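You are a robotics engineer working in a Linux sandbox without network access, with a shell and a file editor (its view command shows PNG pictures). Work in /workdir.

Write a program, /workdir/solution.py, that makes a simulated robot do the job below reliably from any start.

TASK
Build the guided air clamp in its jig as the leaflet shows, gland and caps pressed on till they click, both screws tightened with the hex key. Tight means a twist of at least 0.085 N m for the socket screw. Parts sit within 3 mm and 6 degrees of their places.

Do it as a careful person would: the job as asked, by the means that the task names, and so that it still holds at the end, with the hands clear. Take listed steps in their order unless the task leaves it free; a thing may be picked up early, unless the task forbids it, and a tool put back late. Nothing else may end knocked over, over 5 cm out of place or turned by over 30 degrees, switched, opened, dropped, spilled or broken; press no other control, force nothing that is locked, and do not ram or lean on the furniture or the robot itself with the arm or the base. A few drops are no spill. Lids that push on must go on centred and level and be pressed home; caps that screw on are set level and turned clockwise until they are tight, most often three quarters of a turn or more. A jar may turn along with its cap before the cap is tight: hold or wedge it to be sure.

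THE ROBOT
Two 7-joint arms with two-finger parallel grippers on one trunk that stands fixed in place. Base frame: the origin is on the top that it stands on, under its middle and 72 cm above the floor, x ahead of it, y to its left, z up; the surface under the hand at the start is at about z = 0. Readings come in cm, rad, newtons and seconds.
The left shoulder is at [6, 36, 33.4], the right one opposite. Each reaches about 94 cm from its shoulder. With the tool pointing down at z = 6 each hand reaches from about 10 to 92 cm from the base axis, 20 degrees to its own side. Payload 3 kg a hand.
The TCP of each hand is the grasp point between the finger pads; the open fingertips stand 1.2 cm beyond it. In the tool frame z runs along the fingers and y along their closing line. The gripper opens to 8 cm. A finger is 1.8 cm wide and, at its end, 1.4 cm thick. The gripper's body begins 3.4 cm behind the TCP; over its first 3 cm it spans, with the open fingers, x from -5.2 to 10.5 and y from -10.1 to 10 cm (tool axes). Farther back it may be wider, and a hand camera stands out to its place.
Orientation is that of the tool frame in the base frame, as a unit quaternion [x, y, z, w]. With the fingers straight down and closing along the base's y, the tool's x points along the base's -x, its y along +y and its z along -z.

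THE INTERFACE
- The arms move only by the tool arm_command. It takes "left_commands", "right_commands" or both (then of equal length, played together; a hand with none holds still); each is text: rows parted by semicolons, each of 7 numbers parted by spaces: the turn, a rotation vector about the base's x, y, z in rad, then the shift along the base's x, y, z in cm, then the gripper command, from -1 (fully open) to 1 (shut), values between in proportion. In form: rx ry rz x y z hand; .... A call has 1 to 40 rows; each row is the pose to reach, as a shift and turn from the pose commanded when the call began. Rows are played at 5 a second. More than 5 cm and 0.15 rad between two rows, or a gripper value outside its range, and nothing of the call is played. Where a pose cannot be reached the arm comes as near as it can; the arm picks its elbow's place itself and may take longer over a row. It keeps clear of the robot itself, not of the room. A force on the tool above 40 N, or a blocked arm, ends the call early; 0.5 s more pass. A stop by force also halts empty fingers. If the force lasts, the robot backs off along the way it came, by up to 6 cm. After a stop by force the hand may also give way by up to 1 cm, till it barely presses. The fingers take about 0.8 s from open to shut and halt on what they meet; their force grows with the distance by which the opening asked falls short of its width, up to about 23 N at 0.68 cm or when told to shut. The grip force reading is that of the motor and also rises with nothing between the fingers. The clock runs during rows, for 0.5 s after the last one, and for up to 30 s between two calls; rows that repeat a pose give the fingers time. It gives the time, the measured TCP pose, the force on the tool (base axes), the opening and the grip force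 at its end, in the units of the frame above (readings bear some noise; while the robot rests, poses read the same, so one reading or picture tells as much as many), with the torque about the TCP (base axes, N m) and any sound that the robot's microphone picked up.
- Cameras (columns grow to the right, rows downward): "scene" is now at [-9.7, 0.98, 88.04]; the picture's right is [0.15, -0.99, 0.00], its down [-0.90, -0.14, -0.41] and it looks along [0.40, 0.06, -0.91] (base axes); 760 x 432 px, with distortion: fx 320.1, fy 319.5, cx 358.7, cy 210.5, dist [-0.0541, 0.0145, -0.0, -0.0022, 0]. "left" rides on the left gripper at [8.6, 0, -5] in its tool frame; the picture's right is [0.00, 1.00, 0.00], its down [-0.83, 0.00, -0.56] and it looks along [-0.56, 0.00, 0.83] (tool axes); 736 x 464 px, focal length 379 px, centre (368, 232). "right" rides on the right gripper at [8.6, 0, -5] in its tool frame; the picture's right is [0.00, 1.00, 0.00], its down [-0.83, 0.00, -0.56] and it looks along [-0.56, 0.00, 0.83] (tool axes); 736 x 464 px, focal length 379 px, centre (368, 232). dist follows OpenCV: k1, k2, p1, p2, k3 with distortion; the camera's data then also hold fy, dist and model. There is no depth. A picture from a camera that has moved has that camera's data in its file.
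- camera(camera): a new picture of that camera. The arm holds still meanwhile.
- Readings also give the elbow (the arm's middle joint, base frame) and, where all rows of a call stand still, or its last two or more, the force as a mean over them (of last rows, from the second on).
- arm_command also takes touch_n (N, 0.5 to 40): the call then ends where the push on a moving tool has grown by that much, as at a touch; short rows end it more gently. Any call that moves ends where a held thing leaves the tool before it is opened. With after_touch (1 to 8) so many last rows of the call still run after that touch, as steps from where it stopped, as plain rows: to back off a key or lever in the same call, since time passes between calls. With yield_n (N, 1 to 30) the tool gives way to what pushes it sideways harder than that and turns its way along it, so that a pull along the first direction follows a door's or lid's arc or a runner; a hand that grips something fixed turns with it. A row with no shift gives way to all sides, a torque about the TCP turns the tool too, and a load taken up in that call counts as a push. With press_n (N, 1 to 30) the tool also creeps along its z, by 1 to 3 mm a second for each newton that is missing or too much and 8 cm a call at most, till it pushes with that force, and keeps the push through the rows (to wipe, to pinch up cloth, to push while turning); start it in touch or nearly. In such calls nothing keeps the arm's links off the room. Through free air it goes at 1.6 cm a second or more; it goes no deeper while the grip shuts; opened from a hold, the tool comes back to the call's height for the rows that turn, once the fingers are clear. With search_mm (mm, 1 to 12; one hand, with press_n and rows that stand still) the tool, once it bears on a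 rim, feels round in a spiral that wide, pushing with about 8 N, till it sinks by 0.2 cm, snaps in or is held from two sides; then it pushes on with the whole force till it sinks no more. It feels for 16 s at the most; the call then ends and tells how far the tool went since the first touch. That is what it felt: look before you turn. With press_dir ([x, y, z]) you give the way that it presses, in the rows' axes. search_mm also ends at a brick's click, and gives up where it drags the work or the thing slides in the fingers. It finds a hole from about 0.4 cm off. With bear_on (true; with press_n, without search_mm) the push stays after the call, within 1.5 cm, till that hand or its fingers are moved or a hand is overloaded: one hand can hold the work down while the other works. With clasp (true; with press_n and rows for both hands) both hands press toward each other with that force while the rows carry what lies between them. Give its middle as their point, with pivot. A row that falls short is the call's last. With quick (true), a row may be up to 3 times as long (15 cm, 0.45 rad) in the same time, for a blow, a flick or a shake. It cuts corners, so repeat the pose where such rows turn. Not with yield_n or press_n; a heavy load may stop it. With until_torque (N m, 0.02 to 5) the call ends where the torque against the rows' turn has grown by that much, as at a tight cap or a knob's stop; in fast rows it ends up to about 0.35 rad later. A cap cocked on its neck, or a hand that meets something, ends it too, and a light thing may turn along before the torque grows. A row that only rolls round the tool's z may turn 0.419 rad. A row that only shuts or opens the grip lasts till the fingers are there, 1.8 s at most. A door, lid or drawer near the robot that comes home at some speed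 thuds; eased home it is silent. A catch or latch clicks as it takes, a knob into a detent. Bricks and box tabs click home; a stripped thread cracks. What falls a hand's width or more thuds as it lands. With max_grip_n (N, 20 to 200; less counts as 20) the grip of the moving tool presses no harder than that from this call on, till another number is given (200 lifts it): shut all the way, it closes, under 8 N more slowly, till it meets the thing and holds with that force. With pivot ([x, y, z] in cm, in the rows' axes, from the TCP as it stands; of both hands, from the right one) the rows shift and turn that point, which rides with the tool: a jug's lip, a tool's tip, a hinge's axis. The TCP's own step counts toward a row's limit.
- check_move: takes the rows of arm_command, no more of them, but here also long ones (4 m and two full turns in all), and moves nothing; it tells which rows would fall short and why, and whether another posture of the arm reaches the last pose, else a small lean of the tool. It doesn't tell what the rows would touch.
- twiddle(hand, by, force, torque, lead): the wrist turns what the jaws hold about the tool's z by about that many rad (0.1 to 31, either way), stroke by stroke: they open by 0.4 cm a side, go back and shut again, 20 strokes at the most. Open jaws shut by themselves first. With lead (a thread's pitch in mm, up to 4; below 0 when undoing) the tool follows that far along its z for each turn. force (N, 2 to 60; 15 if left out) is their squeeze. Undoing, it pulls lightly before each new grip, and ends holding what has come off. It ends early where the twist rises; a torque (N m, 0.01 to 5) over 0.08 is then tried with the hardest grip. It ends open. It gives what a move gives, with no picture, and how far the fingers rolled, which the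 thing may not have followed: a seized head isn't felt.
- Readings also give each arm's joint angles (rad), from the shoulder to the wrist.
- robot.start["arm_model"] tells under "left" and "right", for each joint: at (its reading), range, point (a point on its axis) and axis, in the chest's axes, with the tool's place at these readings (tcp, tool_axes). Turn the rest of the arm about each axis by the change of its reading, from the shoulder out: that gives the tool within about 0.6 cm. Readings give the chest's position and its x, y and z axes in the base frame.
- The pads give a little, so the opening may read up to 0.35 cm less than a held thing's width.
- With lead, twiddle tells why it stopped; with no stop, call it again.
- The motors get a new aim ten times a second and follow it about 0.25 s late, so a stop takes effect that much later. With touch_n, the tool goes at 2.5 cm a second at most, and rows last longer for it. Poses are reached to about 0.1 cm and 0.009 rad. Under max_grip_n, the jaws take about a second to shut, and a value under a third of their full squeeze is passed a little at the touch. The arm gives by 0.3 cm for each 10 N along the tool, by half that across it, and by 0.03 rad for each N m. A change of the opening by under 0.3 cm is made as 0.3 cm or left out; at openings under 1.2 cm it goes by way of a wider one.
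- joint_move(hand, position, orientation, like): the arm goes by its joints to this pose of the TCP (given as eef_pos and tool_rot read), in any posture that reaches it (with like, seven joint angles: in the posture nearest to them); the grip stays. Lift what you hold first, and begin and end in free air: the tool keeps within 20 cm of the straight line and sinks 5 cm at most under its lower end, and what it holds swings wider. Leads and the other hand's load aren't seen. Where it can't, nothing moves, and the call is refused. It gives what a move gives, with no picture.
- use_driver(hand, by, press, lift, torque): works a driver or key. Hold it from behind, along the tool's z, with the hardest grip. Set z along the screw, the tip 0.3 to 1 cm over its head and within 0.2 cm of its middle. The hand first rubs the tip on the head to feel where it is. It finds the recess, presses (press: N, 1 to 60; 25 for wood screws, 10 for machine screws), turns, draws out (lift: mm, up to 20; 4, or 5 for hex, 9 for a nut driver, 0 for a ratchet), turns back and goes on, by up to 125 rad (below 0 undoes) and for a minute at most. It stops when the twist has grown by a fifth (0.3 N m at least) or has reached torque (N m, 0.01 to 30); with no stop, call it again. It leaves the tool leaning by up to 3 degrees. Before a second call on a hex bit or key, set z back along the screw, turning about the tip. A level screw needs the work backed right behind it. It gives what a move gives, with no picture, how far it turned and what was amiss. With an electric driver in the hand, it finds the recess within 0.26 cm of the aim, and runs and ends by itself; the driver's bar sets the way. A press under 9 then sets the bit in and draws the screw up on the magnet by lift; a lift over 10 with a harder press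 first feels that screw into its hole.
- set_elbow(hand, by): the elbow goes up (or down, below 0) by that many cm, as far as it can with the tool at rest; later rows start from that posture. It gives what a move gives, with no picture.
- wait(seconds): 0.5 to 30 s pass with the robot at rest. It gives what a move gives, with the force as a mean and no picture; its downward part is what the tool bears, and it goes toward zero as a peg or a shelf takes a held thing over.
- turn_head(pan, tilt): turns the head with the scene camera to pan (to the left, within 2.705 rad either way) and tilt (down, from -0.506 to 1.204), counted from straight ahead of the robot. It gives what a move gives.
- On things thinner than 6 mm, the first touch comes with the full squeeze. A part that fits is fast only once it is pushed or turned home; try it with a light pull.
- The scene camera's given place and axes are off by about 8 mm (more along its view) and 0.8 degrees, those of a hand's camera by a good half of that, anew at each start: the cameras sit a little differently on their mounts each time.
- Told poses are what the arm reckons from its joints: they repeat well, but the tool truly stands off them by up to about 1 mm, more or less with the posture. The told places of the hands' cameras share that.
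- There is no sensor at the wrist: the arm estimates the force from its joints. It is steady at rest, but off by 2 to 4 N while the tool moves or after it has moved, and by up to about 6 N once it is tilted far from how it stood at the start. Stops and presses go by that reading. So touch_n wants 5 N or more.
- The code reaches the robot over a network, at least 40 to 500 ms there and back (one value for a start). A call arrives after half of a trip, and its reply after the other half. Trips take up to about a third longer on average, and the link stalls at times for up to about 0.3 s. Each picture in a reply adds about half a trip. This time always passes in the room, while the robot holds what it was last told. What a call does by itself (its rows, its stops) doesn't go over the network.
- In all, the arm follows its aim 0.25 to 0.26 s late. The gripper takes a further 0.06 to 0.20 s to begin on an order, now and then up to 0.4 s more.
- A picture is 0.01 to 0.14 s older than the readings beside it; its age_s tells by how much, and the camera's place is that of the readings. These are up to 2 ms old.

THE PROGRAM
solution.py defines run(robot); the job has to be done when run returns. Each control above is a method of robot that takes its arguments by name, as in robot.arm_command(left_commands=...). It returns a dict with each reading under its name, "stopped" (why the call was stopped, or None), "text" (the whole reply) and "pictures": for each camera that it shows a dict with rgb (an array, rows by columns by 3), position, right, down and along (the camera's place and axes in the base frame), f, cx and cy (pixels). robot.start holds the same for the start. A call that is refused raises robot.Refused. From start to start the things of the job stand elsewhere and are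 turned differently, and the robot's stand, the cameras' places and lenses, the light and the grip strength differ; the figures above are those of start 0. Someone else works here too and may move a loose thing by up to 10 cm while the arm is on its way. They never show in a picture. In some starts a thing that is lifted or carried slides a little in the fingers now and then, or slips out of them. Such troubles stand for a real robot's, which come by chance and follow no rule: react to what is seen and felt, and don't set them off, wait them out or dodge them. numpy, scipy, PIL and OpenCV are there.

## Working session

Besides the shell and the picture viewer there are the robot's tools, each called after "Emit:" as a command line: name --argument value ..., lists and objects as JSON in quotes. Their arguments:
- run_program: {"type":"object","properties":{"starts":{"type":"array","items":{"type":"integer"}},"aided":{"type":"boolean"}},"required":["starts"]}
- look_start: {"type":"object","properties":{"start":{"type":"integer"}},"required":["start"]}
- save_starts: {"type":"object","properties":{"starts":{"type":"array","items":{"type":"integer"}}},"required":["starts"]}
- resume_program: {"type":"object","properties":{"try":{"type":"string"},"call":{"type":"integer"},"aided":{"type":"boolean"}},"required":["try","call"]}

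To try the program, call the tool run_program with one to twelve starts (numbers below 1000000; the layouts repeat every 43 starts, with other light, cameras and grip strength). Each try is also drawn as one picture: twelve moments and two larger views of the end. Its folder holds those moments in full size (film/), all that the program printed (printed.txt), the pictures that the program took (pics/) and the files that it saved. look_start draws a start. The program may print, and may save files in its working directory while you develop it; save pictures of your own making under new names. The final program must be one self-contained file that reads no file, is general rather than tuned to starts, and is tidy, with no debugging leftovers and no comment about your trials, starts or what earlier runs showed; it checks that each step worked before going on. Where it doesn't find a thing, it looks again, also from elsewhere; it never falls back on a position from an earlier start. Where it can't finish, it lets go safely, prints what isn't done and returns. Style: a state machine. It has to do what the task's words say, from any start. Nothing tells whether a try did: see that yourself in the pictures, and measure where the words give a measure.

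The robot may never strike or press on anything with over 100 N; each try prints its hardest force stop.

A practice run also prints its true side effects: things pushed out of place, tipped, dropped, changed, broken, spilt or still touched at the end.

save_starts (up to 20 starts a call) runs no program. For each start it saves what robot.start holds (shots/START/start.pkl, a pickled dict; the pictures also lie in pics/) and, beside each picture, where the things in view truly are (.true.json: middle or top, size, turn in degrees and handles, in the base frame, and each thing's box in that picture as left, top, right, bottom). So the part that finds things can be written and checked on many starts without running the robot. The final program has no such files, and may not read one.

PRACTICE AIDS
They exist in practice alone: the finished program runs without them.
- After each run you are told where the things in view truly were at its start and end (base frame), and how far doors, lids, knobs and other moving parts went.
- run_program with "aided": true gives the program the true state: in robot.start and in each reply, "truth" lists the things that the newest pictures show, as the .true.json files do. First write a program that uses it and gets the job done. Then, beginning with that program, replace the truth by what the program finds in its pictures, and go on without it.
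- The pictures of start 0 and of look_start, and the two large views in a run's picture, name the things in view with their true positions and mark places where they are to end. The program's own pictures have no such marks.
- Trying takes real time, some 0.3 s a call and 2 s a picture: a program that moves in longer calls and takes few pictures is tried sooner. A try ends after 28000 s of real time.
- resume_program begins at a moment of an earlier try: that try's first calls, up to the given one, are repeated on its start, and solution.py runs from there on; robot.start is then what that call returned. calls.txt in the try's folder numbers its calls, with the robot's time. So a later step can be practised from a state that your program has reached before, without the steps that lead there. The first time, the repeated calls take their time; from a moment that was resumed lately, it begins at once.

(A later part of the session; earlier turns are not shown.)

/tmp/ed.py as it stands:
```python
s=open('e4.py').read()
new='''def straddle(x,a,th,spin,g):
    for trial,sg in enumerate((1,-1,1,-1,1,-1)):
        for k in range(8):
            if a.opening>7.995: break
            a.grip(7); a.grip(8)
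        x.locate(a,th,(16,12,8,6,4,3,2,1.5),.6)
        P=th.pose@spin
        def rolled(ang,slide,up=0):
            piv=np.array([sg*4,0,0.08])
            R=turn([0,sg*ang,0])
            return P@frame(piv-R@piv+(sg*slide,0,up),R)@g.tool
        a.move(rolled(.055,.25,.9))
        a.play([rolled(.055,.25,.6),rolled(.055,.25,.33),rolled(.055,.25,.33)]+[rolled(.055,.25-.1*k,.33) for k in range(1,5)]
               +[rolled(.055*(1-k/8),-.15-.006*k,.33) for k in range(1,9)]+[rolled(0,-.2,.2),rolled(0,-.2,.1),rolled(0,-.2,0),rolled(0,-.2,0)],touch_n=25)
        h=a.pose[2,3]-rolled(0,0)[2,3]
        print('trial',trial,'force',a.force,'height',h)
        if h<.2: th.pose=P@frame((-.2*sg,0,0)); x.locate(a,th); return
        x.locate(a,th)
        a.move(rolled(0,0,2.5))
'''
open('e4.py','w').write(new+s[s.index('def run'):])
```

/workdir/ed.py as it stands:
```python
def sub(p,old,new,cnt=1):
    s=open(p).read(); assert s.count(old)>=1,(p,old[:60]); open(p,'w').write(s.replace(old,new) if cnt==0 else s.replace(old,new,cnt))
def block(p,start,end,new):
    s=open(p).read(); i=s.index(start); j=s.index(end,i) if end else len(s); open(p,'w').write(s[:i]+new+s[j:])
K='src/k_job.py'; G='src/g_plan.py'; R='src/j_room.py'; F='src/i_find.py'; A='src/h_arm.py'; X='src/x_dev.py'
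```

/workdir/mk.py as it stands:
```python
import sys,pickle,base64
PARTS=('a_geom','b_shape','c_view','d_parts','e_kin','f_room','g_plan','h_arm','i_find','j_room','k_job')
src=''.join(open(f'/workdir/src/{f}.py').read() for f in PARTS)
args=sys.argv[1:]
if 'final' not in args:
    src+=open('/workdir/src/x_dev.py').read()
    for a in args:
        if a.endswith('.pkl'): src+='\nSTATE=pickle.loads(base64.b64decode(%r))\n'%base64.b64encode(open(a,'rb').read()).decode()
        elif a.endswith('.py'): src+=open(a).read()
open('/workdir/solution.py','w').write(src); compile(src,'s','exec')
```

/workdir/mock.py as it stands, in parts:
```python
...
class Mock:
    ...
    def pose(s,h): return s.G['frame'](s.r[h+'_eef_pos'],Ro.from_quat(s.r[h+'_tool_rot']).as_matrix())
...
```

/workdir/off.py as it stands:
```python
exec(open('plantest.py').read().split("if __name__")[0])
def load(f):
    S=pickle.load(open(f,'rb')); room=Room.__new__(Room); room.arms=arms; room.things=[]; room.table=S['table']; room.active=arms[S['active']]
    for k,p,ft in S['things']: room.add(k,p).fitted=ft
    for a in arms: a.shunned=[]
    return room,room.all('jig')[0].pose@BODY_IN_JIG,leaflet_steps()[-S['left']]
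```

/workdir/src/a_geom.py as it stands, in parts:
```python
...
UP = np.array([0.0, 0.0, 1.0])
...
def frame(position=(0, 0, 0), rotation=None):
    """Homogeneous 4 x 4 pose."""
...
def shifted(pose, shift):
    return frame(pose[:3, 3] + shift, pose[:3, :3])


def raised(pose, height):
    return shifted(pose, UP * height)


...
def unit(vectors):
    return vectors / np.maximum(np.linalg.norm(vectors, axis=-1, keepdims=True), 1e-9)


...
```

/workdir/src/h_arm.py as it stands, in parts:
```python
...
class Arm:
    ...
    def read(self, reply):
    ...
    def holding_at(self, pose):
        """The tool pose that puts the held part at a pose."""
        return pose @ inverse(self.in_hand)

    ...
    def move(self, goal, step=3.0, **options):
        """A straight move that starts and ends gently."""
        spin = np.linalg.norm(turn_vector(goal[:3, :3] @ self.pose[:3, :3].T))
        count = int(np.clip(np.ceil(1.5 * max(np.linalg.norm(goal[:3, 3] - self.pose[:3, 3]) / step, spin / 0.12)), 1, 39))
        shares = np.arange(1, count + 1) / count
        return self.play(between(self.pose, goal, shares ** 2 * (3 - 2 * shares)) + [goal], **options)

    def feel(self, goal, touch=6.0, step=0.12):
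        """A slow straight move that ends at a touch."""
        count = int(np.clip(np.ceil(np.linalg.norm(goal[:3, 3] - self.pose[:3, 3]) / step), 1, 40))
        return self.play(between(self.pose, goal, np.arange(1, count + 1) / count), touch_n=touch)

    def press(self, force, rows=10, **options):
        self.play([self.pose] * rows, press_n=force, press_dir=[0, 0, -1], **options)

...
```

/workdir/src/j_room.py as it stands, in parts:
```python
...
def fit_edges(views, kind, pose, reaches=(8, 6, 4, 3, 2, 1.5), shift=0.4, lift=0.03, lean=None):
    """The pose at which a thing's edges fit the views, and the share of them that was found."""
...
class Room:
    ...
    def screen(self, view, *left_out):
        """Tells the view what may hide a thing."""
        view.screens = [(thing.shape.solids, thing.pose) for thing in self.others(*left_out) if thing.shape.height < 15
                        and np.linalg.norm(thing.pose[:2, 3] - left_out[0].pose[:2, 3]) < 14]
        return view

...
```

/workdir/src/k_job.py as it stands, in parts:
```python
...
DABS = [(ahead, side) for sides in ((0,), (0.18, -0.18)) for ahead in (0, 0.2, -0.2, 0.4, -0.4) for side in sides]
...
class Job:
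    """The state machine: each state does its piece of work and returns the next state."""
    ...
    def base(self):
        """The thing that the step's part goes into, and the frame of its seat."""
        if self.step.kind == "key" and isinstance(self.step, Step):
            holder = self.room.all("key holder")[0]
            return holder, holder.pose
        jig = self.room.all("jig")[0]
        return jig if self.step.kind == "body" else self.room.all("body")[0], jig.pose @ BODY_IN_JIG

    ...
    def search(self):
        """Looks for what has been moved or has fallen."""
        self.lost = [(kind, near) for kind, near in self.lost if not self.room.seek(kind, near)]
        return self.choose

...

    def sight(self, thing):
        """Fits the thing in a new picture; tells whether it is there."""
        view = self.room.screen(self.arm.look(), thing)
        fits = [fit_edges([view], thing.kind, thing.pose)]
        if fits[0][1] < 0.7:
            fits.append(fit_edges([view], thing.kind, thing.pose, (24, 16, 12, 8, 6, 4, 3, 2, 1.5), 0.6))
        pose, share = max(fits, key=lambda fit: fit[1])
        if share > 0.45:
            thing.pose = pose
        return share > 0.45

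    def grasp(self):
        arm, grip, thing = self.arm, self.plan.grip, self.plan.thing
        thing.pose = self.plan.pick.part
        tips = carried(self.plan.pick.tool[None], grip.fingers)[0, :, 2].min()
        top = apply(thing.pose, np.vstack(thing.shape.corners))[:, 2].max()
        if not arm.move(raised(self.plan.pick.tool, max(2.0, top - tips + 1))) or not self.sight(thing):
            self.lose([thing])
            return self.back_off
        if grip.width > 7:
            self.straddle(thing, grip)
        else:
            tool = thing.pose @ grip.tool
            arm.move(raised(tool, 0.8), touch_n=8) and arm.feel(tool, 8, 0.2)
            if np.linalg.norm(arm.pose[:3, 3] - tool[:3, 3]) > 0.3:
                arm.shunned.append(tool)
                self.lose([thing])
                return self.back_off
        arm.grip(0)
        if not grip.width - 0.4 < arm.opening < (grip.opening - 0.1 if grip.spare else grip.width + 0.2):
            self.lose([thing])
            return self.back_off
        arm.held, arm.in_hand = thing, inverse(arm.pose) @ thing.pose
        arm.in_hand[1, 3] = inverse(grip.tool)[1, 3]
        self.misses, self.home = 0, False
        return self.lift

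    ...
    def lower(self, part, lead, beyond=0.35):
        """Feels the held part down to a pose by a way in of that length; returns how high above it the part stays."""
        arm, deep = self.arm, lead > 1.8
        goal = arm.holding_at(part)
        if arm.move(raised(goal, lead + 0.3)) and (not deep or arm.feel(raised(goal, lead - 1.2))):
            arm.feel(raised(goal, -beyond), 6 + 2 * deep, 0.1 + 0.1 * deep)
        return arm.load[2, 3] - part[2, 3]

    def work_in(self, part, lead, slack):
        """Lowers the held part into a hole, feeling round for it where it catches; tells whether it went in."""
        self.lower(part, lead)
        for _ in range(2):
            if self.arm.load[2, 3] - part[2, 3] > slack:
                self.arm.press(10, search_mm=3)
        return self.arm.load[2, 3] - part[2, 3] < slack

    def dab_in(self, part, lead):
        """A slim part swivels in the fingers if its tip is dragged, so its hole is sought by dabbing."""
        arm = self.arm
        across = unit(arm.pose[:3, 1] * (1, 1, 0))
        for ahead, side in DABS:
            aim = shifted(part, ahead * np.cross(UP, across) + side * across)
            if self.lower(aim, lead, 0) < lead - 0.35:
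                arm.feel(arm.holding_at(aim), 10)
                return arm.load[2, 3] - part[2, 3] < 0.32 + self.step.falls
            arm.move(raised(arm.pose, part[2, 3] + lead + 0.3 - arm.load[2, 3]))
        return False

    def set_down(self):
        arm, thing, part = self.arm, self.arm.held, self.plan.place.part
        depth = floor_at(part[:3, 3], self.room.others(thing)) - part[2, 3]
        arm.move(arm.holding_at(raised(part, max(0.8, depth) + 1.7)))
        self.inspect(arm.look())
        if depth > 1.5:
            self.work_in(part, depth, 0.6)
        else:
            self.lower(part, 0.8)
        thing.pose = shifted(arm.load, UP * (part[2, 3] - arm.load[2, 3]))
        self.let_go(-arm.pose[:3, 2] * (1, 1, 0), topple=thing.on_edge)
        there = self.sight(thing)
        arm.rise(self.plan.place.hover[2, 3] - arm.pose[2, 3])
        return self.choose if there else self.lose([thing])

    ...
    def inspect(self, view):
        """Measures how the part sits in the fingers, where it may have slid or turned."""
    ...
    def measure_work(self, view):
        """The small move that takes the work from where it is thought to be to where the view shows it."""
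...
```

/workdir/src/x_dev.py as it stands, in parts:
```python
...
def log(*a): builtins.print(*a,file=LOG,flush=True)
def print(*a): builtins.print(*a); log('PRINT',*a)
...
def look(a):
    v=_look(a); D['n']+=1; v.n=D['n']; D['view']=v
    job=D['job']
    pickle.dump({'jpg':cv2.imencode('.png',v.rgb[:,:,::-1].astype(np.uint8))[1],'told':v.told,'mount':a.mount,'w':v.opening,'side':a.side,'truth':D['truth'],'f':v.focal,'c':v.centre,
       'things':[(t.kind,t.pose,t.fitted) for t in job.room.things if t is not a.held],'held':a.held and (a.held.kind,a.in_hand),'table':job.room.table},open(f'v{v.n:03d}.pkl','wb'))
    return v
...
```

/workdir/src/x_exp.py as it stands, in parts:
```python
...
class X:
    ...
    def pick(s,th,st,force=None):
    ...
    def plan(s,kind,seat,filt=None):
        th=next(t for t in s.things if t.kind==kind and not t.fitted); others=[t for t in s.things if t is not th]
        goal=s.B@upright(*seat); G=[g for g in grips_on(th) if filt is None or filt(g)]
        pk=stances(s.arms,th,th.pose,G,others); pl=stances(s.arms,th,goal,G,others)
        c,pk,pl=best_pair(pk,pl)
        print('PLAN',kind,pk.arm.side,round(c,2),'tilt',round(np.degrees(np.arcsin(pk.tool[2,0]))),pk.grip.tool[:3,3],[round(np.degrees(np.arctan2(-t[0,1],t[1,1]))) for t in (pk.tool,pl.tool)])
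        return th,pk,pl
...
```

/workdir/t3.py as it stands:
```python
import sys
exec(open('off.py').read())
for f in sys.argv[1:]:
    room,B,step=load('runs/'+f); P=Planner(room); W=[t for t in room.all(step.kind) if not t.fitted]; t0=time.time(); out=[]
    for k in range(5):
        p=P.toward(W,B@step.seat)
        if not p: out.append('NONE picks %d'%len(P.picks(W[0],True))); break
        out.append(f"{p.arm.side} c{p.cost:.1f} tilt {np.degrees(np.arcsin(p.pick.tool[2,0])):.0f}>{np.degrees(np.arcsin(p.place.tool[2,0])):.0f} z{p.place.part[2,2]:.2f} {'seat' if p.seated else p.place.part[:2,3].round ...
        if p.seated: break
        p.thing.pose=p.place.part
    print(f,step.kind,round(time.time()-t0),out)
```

```bash
cd /workdir && cat lt.py vw.py; awk '/choose call 30/{f=1} f' runs/056_start21/log.txt | grep -v "REFUSED\|roll " | cut -c1-190 | tail -12; ls runs/056_start60/s*.pkl runs/056_start21/s*.pkl | tail -30
```

```text
import sys,glob,pickle,numpy as np
name=sys.argv[2]
for d in glob.glob(f'runs/{sys.argv[1]}') or sorted(glob.glob(f'runs/{sys.argv[1]}*')):
    last=None; out=[]
    for f in sorted(glob.glob(d+'/v*.pkl')):
        v=pickle.load(open(f,'rb'))
        c=[(tuple(t['centre']),t['yaw'],t['tilt']) for t in v['truth'] if name in t['name']]
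        if c and c!=last: out.append(f'{f[-8:-4]} '+' '.join(f'{a} {b:.0f} t{t}' for a,b,t in c)); last=c
    print(d[5:],*out,sep='\n    ' if len(out)>1 else ' ')
    if name=='leaflet':
        P=[p for k,p,_ in v['things'] if k=='leaflet']
        if P: print('     model',P[0][:2,3].round(1),np.degrees(np.arctan2(P[0][1,0],P[0][0,0])).round())
# python vw.py RUN ids [crop|auto] [scale] [lab]
import sys
exec(open('meas.py').read())
PAL=np.array([(0,0,0),(70,90,110),(255,255,255),(150,220,220),(255,60,0),(0,200,0),(0,0,255),(0,140,255),(200,0,200),(0,255,255)],np.uint8)
def getv(run,i):
    f=sorted(glob.glob(f'runs/{run}*/v{int(i):03d}.pkl'),key=len)[0]; d=pickle.load(open(f,'rb')); T=d['told']
    pic=dict(rgb=cv2.imdecode(d['jpg'],1)[:,:,::-1],f=d['f'],cx=d['c'][0]+.5,cy=d['c'][1]+.5,position=T[:3,3],right=T[:3,0],down=T[:3,1],along=T[:3,2])
    v=View(pic,d['mount'],d['w'],d['side']); v.d=d; v.fits=[]; v.n=int(i)
    v.things=[]
    for k,p,ft in d['things']: t=Thing(k,p); t.fitted=ft; v.things.append(t)
    try:
        h=open(f[:-3]+'fit','rb')
        while 1: v.fits.append(pickle.load(h))
    except (EOFError,FileNotFoundError): pass
    return v
def show(v,items,crop=(0,0,736,464),sc=.6,lab=False):
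    base=PAL[unexplained(v,v.things,v.d['table']) if lab==2 else colours(v)] if lab else np.ascontiguousarray(v.rgb[:,:,::-1]).astype(np.uint8)
    im=cv2.resize(base[crop[1]:crop[3],crop[0]:crop[2]],None,fx=sc,fy=sc,interpolation=cv2.INTER_AREA if sc<1 else cv2.INTER_CUBIC)
    for (k,pose,scr),col in zip(items,[(255,0,255),(0,255,0),(255,255,0)]*5):
        v.screens=scr; px,n,shown=trace(v,SHAPES[k],pose)
        for p in px[shown]: cv2.circle(im,tuple(np.round((p-crop[:2]+.5)*sc-.5).astype(int)),1 if sc>1 else 0,col,-1)
    return im
if __name__=='__main__':
    run=sys.argv[1]; crop=eval(sys.argv[3]) if len(sys.argv)>3 else (0,0,736,464); sc=float(sys.argv[4]) if len(sys.argv)>4 else .6
    ims=[];L=[]
    for i in sys.argv[2].split(','):
        lab={'l':1,'u':2}.get(i[-1],0); v=getv(run,i.strip('lu')); best={}
        for k,p,s,scr in v.fits:
            if k not in best or s>best[k][0]: best[k]=(s,(k,p,scr))
        ims.append(show(v,[b[1] for b in best.values()],crop,sc,lab)); L.append(i)
    mont(ims,min(len(ims),max(1,int(1500//ims[0].shape[1]))),'v/a.png',L)
runs/056_start21/s0311.pkl
runs/056_start21/s0372.pkl
runs/056_start60/s0051.pkl
runs/056_start60/s0079.pkl
runs/056_start60/s0099.pkl
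runs/056_start60/s0118.pkl
runs/056_start60/s0138.pkl
runs/056_start60/s0163.pkl
runs/056_start60/s0185.pkl
runs/056_start60/s0207.pkl
runs/056_start60/s0230.pkl
runs/056_start60/s0249.pkl
runs/056_start60/s0273.pkl
runs/056_start60/s0299.pkl
runs/056_start60/s0326.pkl
runs/056_start60/s0346.pkl
runs/056_start60/s0366.pkl
runs/056_start60/s0386.pkl
runs/056_start60/s0406.pkl
runs/056_start60/s0435.pkl
runs/056_start60/s0450.pkl
runs/056_start60/s0465.pkl
runs/056_start60/s0480.pkl
runs/056_start60/s0495.pkl
runs/056_start60/s0510.pkl
runs/056_start60/s0525.pkl
runs/056_start60/s0540.pkl
runs/056_start60/s0555.pkl
runs/056_start60/s0570.pkl
runs/056_start60/s0585.pkl
```

```bash
cd /workdir && grep -v "REFUSED\|roll " runs/056_start60/log.txt | cut -c1-190 | tail -42; echo; grep -v "REFUSED\|roll " runs/056_start21/log.txt | cut -c1-190 | tail -12; ls runs/056_start21/ | head -20
```

```text
grasp call 513 t=877 
      sight v121 [-0.08  0.   -0.  ] [ 0.  -0.   0.4] 0.34/189
      sight v121 [ 0.17 -0.26  0.  ] [ 0.   0.  -4.5] 0.26/181
back_off call 515 t=880 
search call 516 t=883 
   SEEK block [ 8.42 -3.03  1.45] -> (array([ 8.41, -3.04,  1.48]), 'tilt', 0, 'TRUE [8.5, -3.0, 1.5] tilt 0 yaw -111.0') v125
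choose call 525 t=891 block
   PLAN block left aside [ 18. -12.   0.] c1.8 tilt 40 from [ 8.41 -3.04  1.48] grip [-0.   -0.35  3.42] w 3.45
grasp call 528 t=898 
      sight v127 [-0.06 -0.   -0.  ] [ 0.  -0.   0.7] 0.35/187
      sight v127 [ 0.08 -0.16 -0.  ] [ 0.  -0.  -1.9] 0.24/184
back_off call 530 t=901 
search call 531 t=904 
   SEEK block [ 8.41 -3.04  1.48] -> (array([ 8.4 , -3.02,  1.47]), 'tilt', 0, 'TRUE [8.5, -3.0, 1.5] tilt 0 yaw -111.0') v131
choose call 540 t=912 block
   PLAN block left aside [ 18. -12.   0.] c1.8 tilt 40 from [ 8.4  -3.02  1.47] grip [ 0.   -0.35  3.42] w 3.45
grasp call 543 t=919 
      sight v133 [-0.05 -0.03 -0.  ] [ 0.  -0.   0.3] 0.42/185
      sight v133 [ 0.13 -0.23  0.  ] [-0.   0.  -2.4] 0.25/178
back_off call 545 t=922 
search call 546 t=925 
   SEEK block [ 8.4  -3.02  1.47] -> (array([ 8.4 , -3.02,  1.46]), 'tilt', 0, 'TRUE [8.5, -3.0, 1.5] tilt 0 yaw -111.0') v137
choose call 555 t=933 block
   PLAN block left aside [ 18. -12.   0.] c1.8 tilt 40 from [ 8.4  -3.02  1.46] grip [ 0.   -0.35  3.42] w 3.45
grasp call 558 t=940 
      sight v139 [-0.04 -0.02 -0.  ] [ 0.  -0.   0.2] 0.36/187
      sight v139 [ 0.16 -0.24  0.  ] [ 0.  -0.  -2.8] 0.26/180
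back_off call 560 t=943 
search call 561 t=946 
   SEEK block [ 8.4  -3.02  1.46] -> (array([ 8.39, -3.02,  1.48]), 'tilt', 0, 'TRUE [8.5, -3.0, 1.5] tilt 0 yaw -111.0') v143
choose call 570 t=954 block
   PLAN block left aside [ 18. -12.   0.] c1.8 tilt 40 from [ 8.39 -3.02  1.48] grip [ 0.   -0.35  3.42] w 3.45
grasp call 573 t=961 
      sight v145 [-0.06 -0.03 -0.  ] [ 0.  -0.   0.6] 0.36/187
      sight v145 [-0.03 -0.04 -0.  ] [-0. -0. -1.] 0.33/188
back_off call 575 t=964 
search call 576 t=967 
   SEEK block [ 8.39 -3.02  1.48] -> (array([ 8.4 , -3.02,  1.47]), 'tilt', 0, 'TRUE [8.5, -3.0, 1.5] tilt 0 yaw -111.0') v149
choose call 585 t=975 block
give_up call 585 t=975 
PRINT Not done: fit the block, fit the screw, fit the screw, tighten a screw, tighten a screw, put the key back.
END 977.4

choose call 311 t=685 cap
   PLAN cap left seat c2.2 tilt 40 from [  8.75 -18.11   0.76] grip [ 0.   -0.    1.68] w 1.8
grasp call 319 t=704 
      sight v66 [0. 0. 0.] [0. 0. 0.] 0.00/87
      sight v66 [0. 0. 0.] [0. 0. 0.] 0.00/87
back_off call 321 t=707 
search call 322 t=711 
   SEEK cap [  8.75 -18.11   0.76] -> None v86
choose call 372 t=795 cap
give_up call 372 t=795 
PRINT Not done: fit the cap, fit the seal, fit the block, fit the screw, fit the screw, tighten a screw, tighten a screw, put the key back.
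END 797.4
calls.txt
film
film.png
log.txt
pics
printed.txt
s0052.pkl
s0077.pkl
s0097.pkl
s0125.pkl
s0146.pkl
s0165.pkl
s0190.pkl
s0216.pkl
s0242.pkl
s0267.pkl
s0287.pkl
s0311.pkl
s0372.pkl
solution.py
```

```bash
cd /workdir && python vw.py 056_start60 121,133 "(200,100,540,400)" 2 && cp v/a.png v/b.png && python vw.py 056_start21 67,68,69,70,67u,68u,69u,70u "(0,0,736,464)" 0.5
```

```text
(no output)
```

View /workdir/v/b.png

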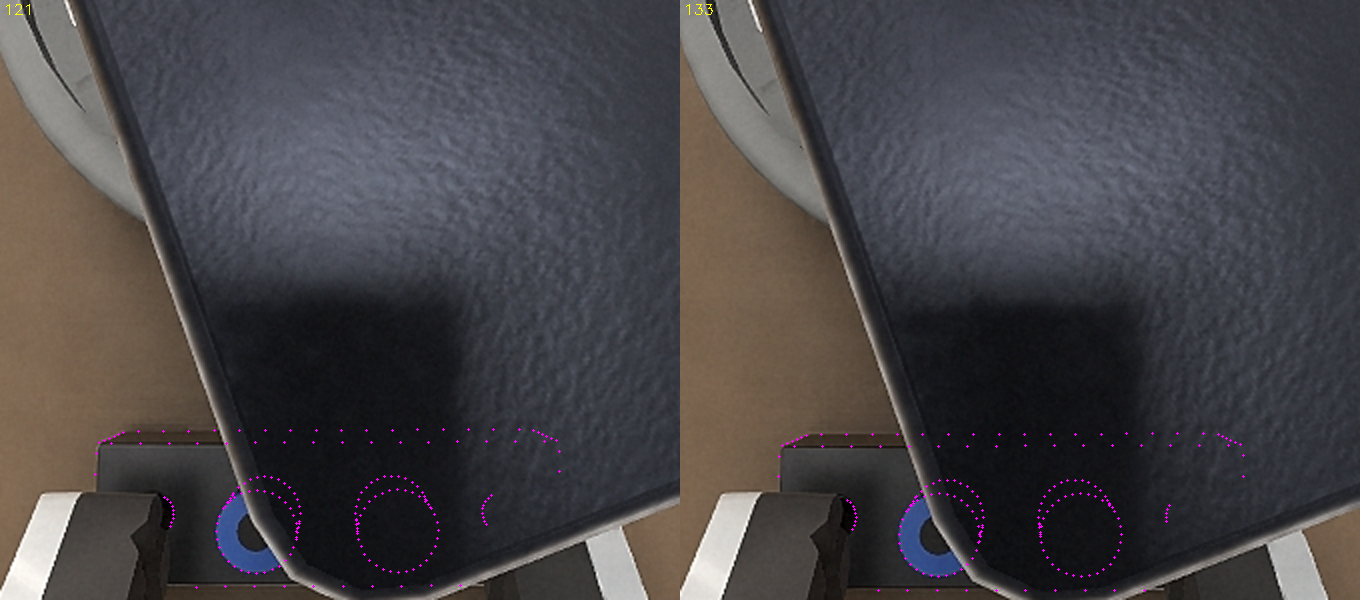

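View /workdir/v/a.png

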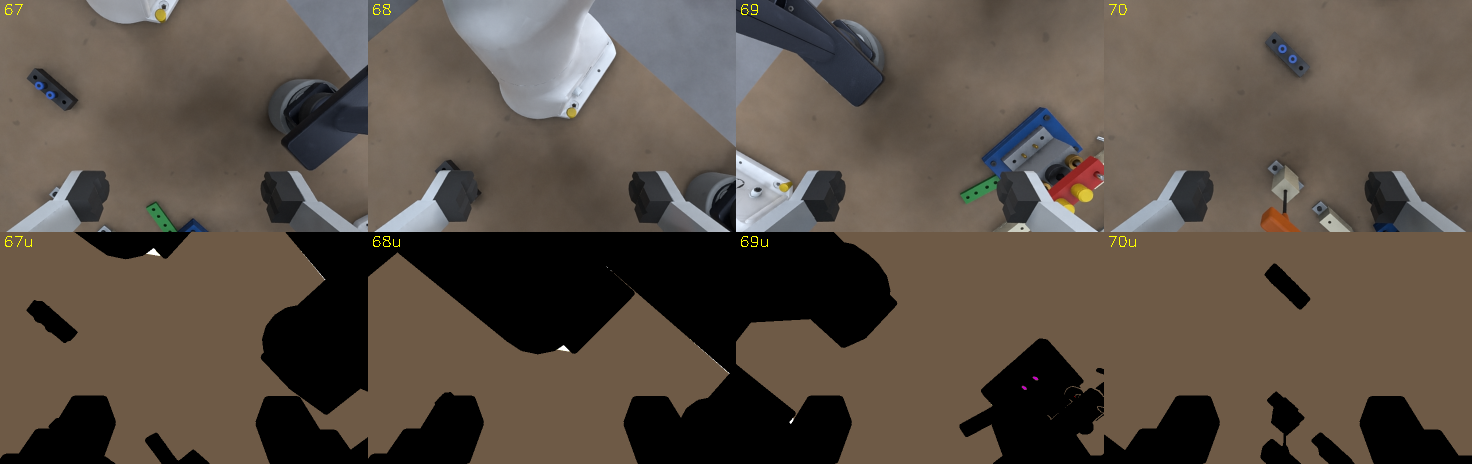

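```bash
cd /workdir && python - <<'E'
import glob,re,numpy as np
rows=[]
for f in sorted(glob.glob('runs/04[4-9]*/log.txt')+glob.glob('runs/05*/log.txt')):
    t=open(f).read().split('\n'); kind=''
    for i,l in enumerate(t):
        if 'PLAN' in l: kind=l.split()[1]
        if l.strip().startswith('sight') and t[i+1].strip().startswith('sight'):
            a,b=[float(re.search(r'(\d\.\d\d)/',x).group(1)) for x in t[i:i+2]]
            if max(a,b)<0.56 or b-a>0.1 and b<0.68:
                nxt=next((x for x in t[i:i+8] if 'SEEK' in x),'')
                m=re.findall(r'\[([-\d. ]+)\]',nxt); d=''
                if len(m)>=2: d='moved %.1f'%np.linalg.norm(np.array(m[0].split(),float)[:2]-np.array(m[1].split(),float)[:2])
                g=lambda x:re.sub(r'\s+',' ',x.strip()[6:])
                if '056_start60' not in f: print(f[5:-8],kind,g(l),'|',g(t[i+1])[4:],d)
E
cat > x_key.py <<'E'
def _choose(job):
    job.steps=job.steps[-1:]
    return job.plan_move
Job.choose=_choose
def _insert(job):
    arm,step=job.arm,job.step
    part=frame((job.base[1]@step.seat)[:3,3],job.plan.place.part[:3,:3])
    log('pick minus seat',job.plan.place.part[:3,3]-part[:3,3],'grasped minus seat',job.grasped[:3,3]-part[:3,3],'tool',job.tool0[:3,3])
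    arm.move(arm.holding_at(raised(part,step.lead+1.1)))
    view=arm.look(); job.inspect(view); part=job.measure_work(view)@part
    T=arm.holding_at(part); log('measured tool minus pick tool (tool axes)',T[:3,:3].T@(T[:3,3]-job.tool0[:3,3]))
    across=unit(arm.pose[:3,1]*(1,1,0)); 
    for side in (0,.08,-.08,.16,-.16):
        out=[]
        for ahead in (-.24,-.16,-.08,0,.08,.16,.24):
            aim=shifted(part,ahead*np.cross(UP,across)+side*across); goal=arm.holding_at(aim)
            arm.move(raised(goal,step.lead+.3)); arm.feel(raised(goal,step.lead-.8))
            out.append(round(arm.load[2,3]-part[2,3],2))
            arm.move(raised(arm.pose,part[2,3]+step.lead+.3-arm.load[2,3]))
        log('GRID',side,out)
    arm.move(arm.holding_at(raised(part,step.lead+1.1))); job.inspect(arm.look())
    raise SystemExit
Job.insert=_insert
_lift=Job.lift
def _l(job):
    job.grasped=job.arm.load; job.tool0=job.arm.pose; return _lift(job)
Job.lift=_l
E
ls runs/056_start26/s*.pkl | head -1; ls runs/056_start22/s*.pkl | head -1; python mk.py $(ls runs/056_start26/s*.pkl | head -1) x_key.py
```

```text
044_start1 cap v111 [0. 0. 0.] [0. 0. 0.] 0.00/89 |  [0. 0. 0.] [0. 0. 0.] 0.00/89 
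044_start1 screw v171 [-0.01 0.05 -0. ] [-0. 0. -0.] 0.52/82 |  [-0.01 0.05 -0. ] [-0. 0. -0.] 0.52/82 
044_start1 screw v176 [ 0.07 -0.01 -0. ] [-0.1 -0. -2.4] 0.43/111 |  [ 0. 0.01 -0. ] [-0.2 0. -4. ] 0.48/111 
044_start1 screw v178 [-0.03 0.17 0. ] [ 0. 0. -0.] 0.28/96 |  [-0.03 0.17 0. ] [-0. 0. -0.] 0.28/96 
044_start11 screw v198 [ 0.01 -0.07 -0. ] [ 0. -0. -0.] 0.54/82 |  [ 0.01 -0.07 -0. ] [ 0. -0. -0.] 0.54/82 
044_start12 screw v136 [-0.01 -0.08 -0. ] [ 0. 0. -0.] 0.54/80 |  [-0.01 -0.08 -0. ] [0. 0. 0.] 0.53/80 
044_start12 screw v142 [-0. -0.06 -0. ] [0. 0. 0.] 0.49/80 |  [-0. -0.06 -0. ] [0. 0. 0.] 0.49/80 
044_start12 screw v147 [ 0.02 -0.07 0. ] [-0. -0. 0.] 0.47/80 |  [ 0.02 -0.07 0. ] [-0. -0. 0.] 0.46/80 
044_start5 gland v52 [0. 0. 0.] [0. 0. 0.] 0.00/80 | [0. 0. 0.] [-0. 0. 0.] 0.00/80 
044_start5 cap v192 [ 0.13 -0.11 -0. ] [-0. -0. 0.] 0.51/89 |  [ 0.13 -0.11 -0. ] [-0. -0. 0.] 0.51/89 
045_start24 seal v72 [ 0. 0. -0.] [-0. -0. -0.2] 0.07/206 | [ 0.12 0.06 -0. ] [-0. 0. -5.2] 0.05/206 
045_start25 plate v58 [-0.14 -0.01 0. ] [-0. -0. -0.1] 0.05/131 | [-0.23 0.06 0. ] [-0. -0. 0.2] 0.03/130 
045_start25 seal v82 [ 0.08 0.06 -0. ] [0. 0. 0.2] 0.08/206 | [-0.09 0.11 -0. ] [-0. -0. 1.1] 0.07/206 
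045_start25 screw v101 [-0.08 0.01 -0. ] [-0. -0. -0.] 0.47/94 |  [-0.11 -0. -0. ] [0. 0. 0.] 0.53/94 
045_start25 screw v105 [ 0.07 0.04 -0. ] [0. 0. 0.] 0.45/94 |  [ 0.07 0.04 -0. ] [ 0. -0. -0.] 0.44/94 
045_start25 screw v111 [0.03 0.07 0. ] [-0. 0. -0.] 0.44/94 |  [0.03 0.07 0. ] [0. 0. 0.] 0.44/94 
045_start25 screw v117 [0.03 0.07 0. ] [-0. 0. 0.] 0.38/94 |  [ 0.01 0.06 -0. ] [-0. 0. 0.] 0.37/94 
045_start25 screw v123 [-0.01 0.03 0. ] [-0. 0. -0.] 0.49/94 |  [-0.02 0.03 0. ] [-0. 0. 0.] 0.50/94 
045_start47 screw v88 [-0. 0.09 0. ] [-0. 0. 0.] 0.55/80 | [-0. 0.09 0. ] [-0. 0. 0.] 0.55/80 
045_start49 bush v38 [ 0. -0.03 0. ] [ 0. 0. -0.] 0.00/97 | [-0.07 -0.03 0. ] [ 0. -0. 0.] 0.00/96 
045_start50 gland v38 [ 0.01 -0. 0. ] [ 0. 0. -0.] 0.00/83 | [ 0.02 -0.01 0. ] [ 0. 0. -0.] 0.00/83 
045_start57 ring v34 [-0.06 0.07 0. ] [-0. -0. -0.] 0.00/84 | [0. 0. 0.] [-0. 0. 0.] 0.00/85 
045_start58 rod v50 [-0.04 -0.05 -0. ] [-0. 0. -0.] 0.51/111 | [-0.19 -0.08 0. ] [-0. 0. -0.] 0.51/111 
048_start58 seal v3 [-0.24 0.12 0. ] [-0. 0. -0.5] 0.42/178 | -0.24 0.12 0. ] [-0. 0. -0.5] 0.42/178 
048_start58 seal v5 [-0.13 0.2 0. ] [-0. 0. -0.8] 0.40/184 | -0.13 0.2 0. ] [-0. 0. -0.8] 0.40/184 
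051_start9 seal v8 [-0.02 -0.01 0. ] [-0. 0. 0.] 0.03/32 |  0.23 0.4 -0. ] [ 0.1 -0. 0.9] 0.11/38 
056_start101 screw v78 [-0.03 -0.03 -0. ] [ 0. -0. 0.] 0.51/85 | [-0.03 -0.02 -0. ] [ 0. -0. 0.] 0.48/85 
056_start18 seal v72 [-0. 0.02 0. ] [ 0. 0. -3.6] 0.12/143 | [-0.22 0.12 0. ] [ 0. -0. -1.2] 0.20/145 
056_start18 screw v86 [-0.02 -0.05 -0. ] [ 0. -0. -0.] 0.41/80 | [-0.02 -0.05 -0. ] [ 0. -0. 0.] 0.41/80 
056_start18 screw v92 [-0.01 -0.03 -0. ] [ 0. -0. 0.] 0.47/80 | [-0.01 -0.03 -0. ] [ 0. -0. -0.] 0.49/80 
056_start18 screw v96 [-0.03 0.02 -0. ] [-0. 0. 0.] 0.41/80 | [-0.03 0.02 -0. ] [-0. 0. -0.] 0.42/80 
056_start19 bush v42 [0. 0. 0.] [ 0. -0. 0.] 0.00/95 | [0. 0. 0.] [0. 0. 0.] 0.00/95 
056_start21 cap v66 [0. 0. 0.] [0. 0. 0.] 0.00/87 | [0. 0. 0.] [0. 0. 0.] 0.00/87 
056_start26 bush v64 [ 0.08 -0.22 -0. ] [0.1 0.1 0.4] 0.46/107 | [ 0.45 -0.22 0. ] [ 0.6 0.4 -2. ] 0.29/107 
056_start26 screw v109 [ 0.01 -0.01 -0. ] [-0. -0. 0.] 0.54/84 |  [ 0.01 -0.01 -0. ] [-0. -0. -0.] 0.54/84 
056_start26 key v119 [-0.05 -0.07 -0. ] [ 0. -0. 0.2] 0.30/54 |  [-0.18 0.01 -0. ] [ 0. 0. 17.8] 0.45/66 
056_start26 key v133 [ 0.25 -0.26 -0. ] [0. 0. 1.] 0.07/44 |  [ 0.73 -0.11 -0. ] [ 0. 0. -5.2] 0.16/44 
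056_start54 rod v46 [0.01 0.04 0. ] [ 0. 0. -0.] 0.52/112 | [-0.03 0.03 0. ] [0. 0. 0.] 0.47/111 
056_start55 gland v34 [-0.03 0.01 -0. ] [-0. -0. -0.] 0.00/83 | [-0.03 0.03 -0. ] [ 0. -0. 0.] 0.00/83 
056_start55 screw v84 [ 0.01 -0.06 -0. ] [ 0. 0. -0.] 0.55/84 | [ 0.01 -0.06 -0. ] [0. 0. 0.] 0.54/84 
056_start55 screw v89 [-0.02 0.01 -0. ] [-0. 0. -0.] 0.51/82 | [-0.02 0.01 -0. ] [-0. 0. -0.] 0.50/82 
runs/056_start26/s0057.pkl
runs/056_start22/s0052.pkl
```

Emit:
resume_program --try "056_start26" --call 57 --aided true

```text
start 26: the program ran to its end; ended at 366 s after 120 calls; force stops 0; side effects: tee key is still touched; picture: runs/057_start26/film.png
truly, at the start (base frame, cm): cylinder body middle [33.9, 44.9, 3.0], turned -177.0 degrees; piston middle [21.5, 26.1, 5.2], turned -108.0 degrees; bumper ring middle [36.6, 23.6, 0.5], turned 157.0 degrees; guide bush middle [32.3, 2.7, 2.1], turned 143.0 degrees; guide rod middle [44.0, 25.5, 5.6], turned -90.0 degrees; guide bush middle [32.6, 35.7, 1.3], turned 52.0 degrees; guide rod middle [44.0, 19.5, 5.6], turned -90.0 degrees; push plate middle [25.3, 5.6, 0.6], turned 80.0 degrees; seal plate middle [49.4, -15.2, 0.4], turned 107.0 degrees; port block middle [22.0, -23.1, 1.5], turned 37.0 degrees; rod gland middle [43.4, -2.2, 0.9], turned -139.0 degrees; lock cap middle [18.8, -2.5, 0.8], turned -91.0 degrees; lock cap middle [29.0, -13.9, 0.8], turned -77.0 degrees; lock cap middle [21.0, -34.3, 0.8], turned -86.0 degrees; socket screw middle [34.2, 12.5, 1.9], turned 150.0 degrees; socket screw middle [35.6, -17.5, 1.9], turned 102.0 degrees
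truly, at the end (base frame, cm): piston middle [21.5, 26.1, 5.2], turned -108.0 degrees; bumper ring middle [36.6, 23.6, 0.5], turned 157.0 degrees; guide bush middle [32.3, 2.7, 2.1], turned 143.0 degrees; guide bush middle [32.6, 35.7, 1.3], turned 52.0 degrees; push plate middle [25.3, 5.6, 0.6], turned 80.0 degrees; seal plate middle [49.4, -15.2, 0.4], turned 107.0 degrees; port block middle [22.0, -23.1, 1.5], turned 37.0 degrees; rod gland middle [43.4, -2.2, 0.9], turned -139.0 degrees; lock cap middle [18.8, -2.5, 0.8], turned -91.0 degrees; lock cap middle [29.0, -13.9, 0.8], turned -77.0 degrees; lock cap middle [21.0, -34.3, 0.8], turned -86.0 degrees; socket screw middle [34.2, 12.5, 1.9], turned 150.0 degrees; socket screw middle [35.6, -17.5, 1.9], turned 102.0 degrees; tee handle hex key middle [43.9, -27.1, 13.4], turned -90.0 degrees; leaflet middle [65.3, 8.3, 13.3], turned -94.0 degrees
```

```bash
cd /workdir && grep -v "REFUSED\|touch_" runs/057_start26/log.txt | cut -c1-190 | tail -42; python vw.py 057_start26 2,3,4 "(200,100,540,464)" 1.4
```

```text
   PLAN key left seat c0.4 tilt 0 from [ 43.97 -26.96   7.43] grip [ 0.   -0.   13.45] w 1.92
grasp call 3 t=150 
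      sight v2 [-0.01  0.05 -0.01] [ 0.  -0.  -0.3] 0.91/54
      [3 ] z=13.92 err [-0.05 -0.05  0.06] f [2.1, 0.0, 2.2] w 1.97   
pick minus seat [0. 0. 0.] grasped minus seat [ 0.03  0.09 -0.  ] tool [ 43.98 -26.95  13.92]
      inspect v3 [ 0.09 -0.03  0.1 ] [ 0.1 -1.3 -0. ] 0.83/69
      measure_work v3 [-0.04  0.02 -0.  ] [0.  0.  0.3] 0.93/163
measured tool minus pick tool (tool axes) [-0.17 -0.04 -0.1 ]
GRID 0 [np.float64(3.82), np.float64(3.74), np.float64(3.77), np.float64(3.82), np.float64(4.47), np.float64(4.5), np.float64(4.49)]
GRID 0.08 [np.float64(4.51), np.float64(3.78), np.float64(3.77), np.float64(3.79), np.float64(3.82), np.float64(3.82), np.float64(4.49)]
GRID -0.08 [np.float64(4.5), np.float64(3.79), np.float64(4.5), np.float64(3.82), np.float64(4.49), np.float64(4.5), np.float64(4.49)]
GRID 0.16 [np.float64(4.51), np.float64(4.47), np.float64(4.49), np.float64(4.49), np.float64(4.49), np.float64(4.47), np.float64(4.5)]
GRID -0.16 [np.float64(4.48), np.float64(4.49), np.float64(4.48), np.float64(3.79), np.float64(4.48), np.float64(4.45), np.float64(4.49)]
      inspect v4 [ 0.02 -0.01 -0.02] [-0.2 -0.5 -0. ] 0.87/69
END 365.1
```

View /workdir/v/a.png

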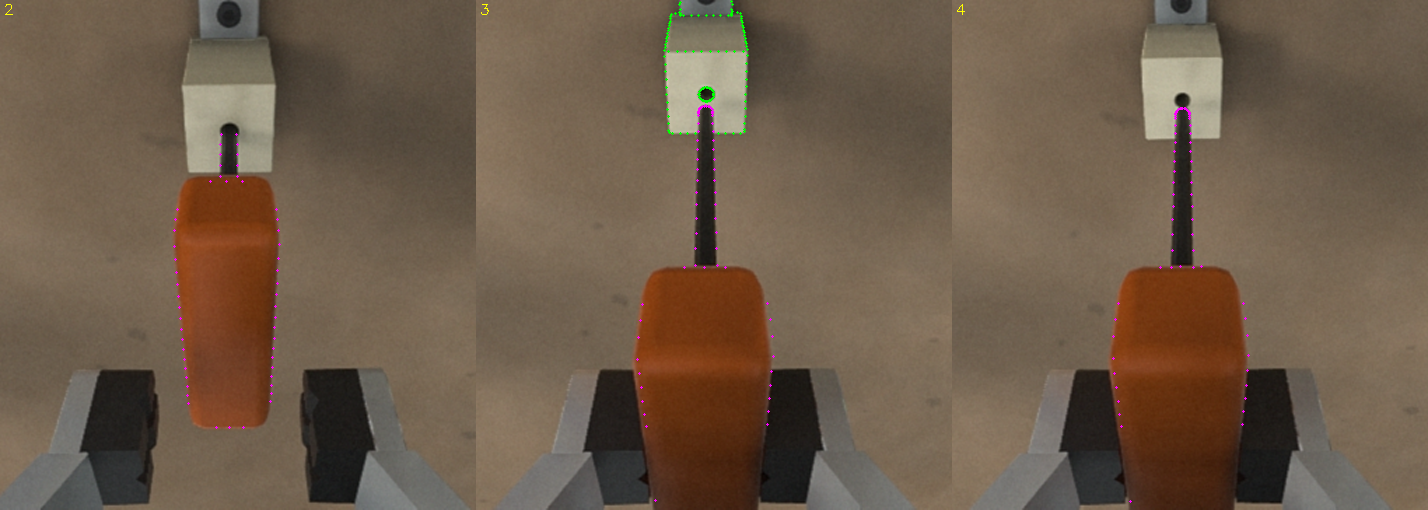

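```bash
cd /workdir && python - <<'E'
exec(open('ed.py').read())
block(K,'    def sight(self, thing):','    def grasp(self):','''    def sight(self, thing):
        """Fits the thing in a new picture; tells whether it is there."""
        view = self.room.screen(self.arm.look(), thing)
        pose, share = fit_edges([view], thing.kind, thing.pose)
        if share < 0.7:
            far = fit_edges([view], thing.kind, thing.pose, (24, 16, 12, 8, 6, 4, 3, 2, 1.5), 0.6)
            pose, share = far if far[1] > max(0.5, share + 0.1) else (pose, share)
        if share > 0.27:
            thing.pose = pose
        return share > 0.27

''')
sub(K,'''        if not arm.move(raised(self.plan.pick.tool, max(2.0, top - tips + 1))) or not self.sight(thing):
''','''        if not arm.move(raised(self.plan.pick.tool, max(2.0, top - tips + 1))) or not self.sight(thing):
''')
block(K,'    def work_in(self, part, lead, slack):','    def set_down(self):','''    def work_in(self, part, lead, slack):
        """Lowers the held part into a hole, feeling round for it where it catches; tells whether it went in."""
        arm = self.arm
        if arm.held.kind in ("screw", "rod", "key"):
            self.dab_in(part, lead)
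        else:
            self.lower(part, lead)
            for _ in range(2):
                if arm.load[2, 3] - part[2, 3] > slack:
                    arm.press(10, search_mm=3)
        return arm.load[2, 3] - part[2, 3] < slack

    def dab_in(self, part, lead):
        """A slim part swivels in the fingers if its tip is dragged, so its hole is sought by dabbing."""
        arm = self.arm
        across = unit(arm.pose[:3, 1] * (1, 1, 0))
        for ahead, side in DABS:
            aim = shifted(part, ahead * np.cross(UP, across) + side * across)
            if self.lower(aim, lead, 0) < lead - 0.35:
                arm.feel(arm.holding_at(aim), 10)
                return
            arm.move(raised(arm.pose, part[2, 3] + lead + 0.3 - arm.load[2, 3]))

''')
E
grep -n "falls\|slim" src/k_job.py; cat planall.py; python t3.py 056_start20/s0347.pkl
```

```text
8:    def __init__(self, kind, seat, lead, clicks=False, falls=0.0):
9:        self.kind, self.seat, self.lead, self.clicks, self.falls = kind, upright(*seat), lead, clicks, falls
25:    return ([Step("body", (0, 0, 0), 1.2), Step("piston", (0, 1.3, 0.8), 5.2), Step("ring", (0, 1.3, 5.8), 5.4, falls=3.7),
32:            + [Step("screw", (x, -2, 3.3), 1.3, falls=1.25) for x in (3, -3)]
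301:        """A slim part swivels in the fingers if its tip is dragged, so its hole is sought by dabbing."""
394:        slim = step.kind in ("screw", "rod")
395:        if self.dab_in(part, step.lead) if slim else self.work_in(part, step.lead, 0.6 if step.clicks else 0.32):
451:        thing.pose = raised(self.plan.place.part, -step.falls)
import sys
exec(open('plantest.py').read().split("if __name__")[0])
TAB=np.array([(-9,-64,0),(74,-64,0),(74,64,0),(-9,64,0.)])
def full(s):
    T,B=world(s); x,y=B[:2,3]
    if not any(t.kind=='leaflet' for t in T): T.append(Thing('leaflet',upright(x+32,y-5,0,-np.pi/2)))
    if not any(t.kind=='key' for t in T): T.append(Thing('key',upright(x+10.3,y-27,.4,-np.pi/2)))
    return T,B
class Fake:
    others=Room.others
    def __init__(s,T): s.arms,s.things,s.table=arms,T,TAB
if __name__=='__main__':
 for s in map(int,sys.argv[1:]):
  T,B=full(s); P=Planner(Fake(T)); out=[]; t0=time.time()
  for kind,*p in SEATS:
    for k in range(4):
      W=[t for t in T if t.kind==kind and not t.fitted]
      if not W: out.append(kind+'?'); break
      pl=P.toward(W,B@upright(*p))
      if pl is None: out.append(kind+' NONE'); T.remove(W[0]); break
      th=pl.thing
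      if pl.seated:
        if pl.cost>5: out.append(f'{kind} c{pl.cost:.1f}')
        th.pose=pl.place.part if kind!='ring' else raised(pl.place.part,-4); th.fitted=True; break
      out.append(f'{kind}:{th.kind}>({pl.place.part[0,3]:.0f},{pl.place.part[1,3]:.0f})c{pl.cost:.1f}t{np.degrees(np.arcsin(pl.pick.tool[2,0])):.0f}'); th.pose=pl.place.part
  print(s,round(time.time()-t0),*out,flush=True)
056_start20/s0347.pkl cap 9 ['NONE picks 0']
```

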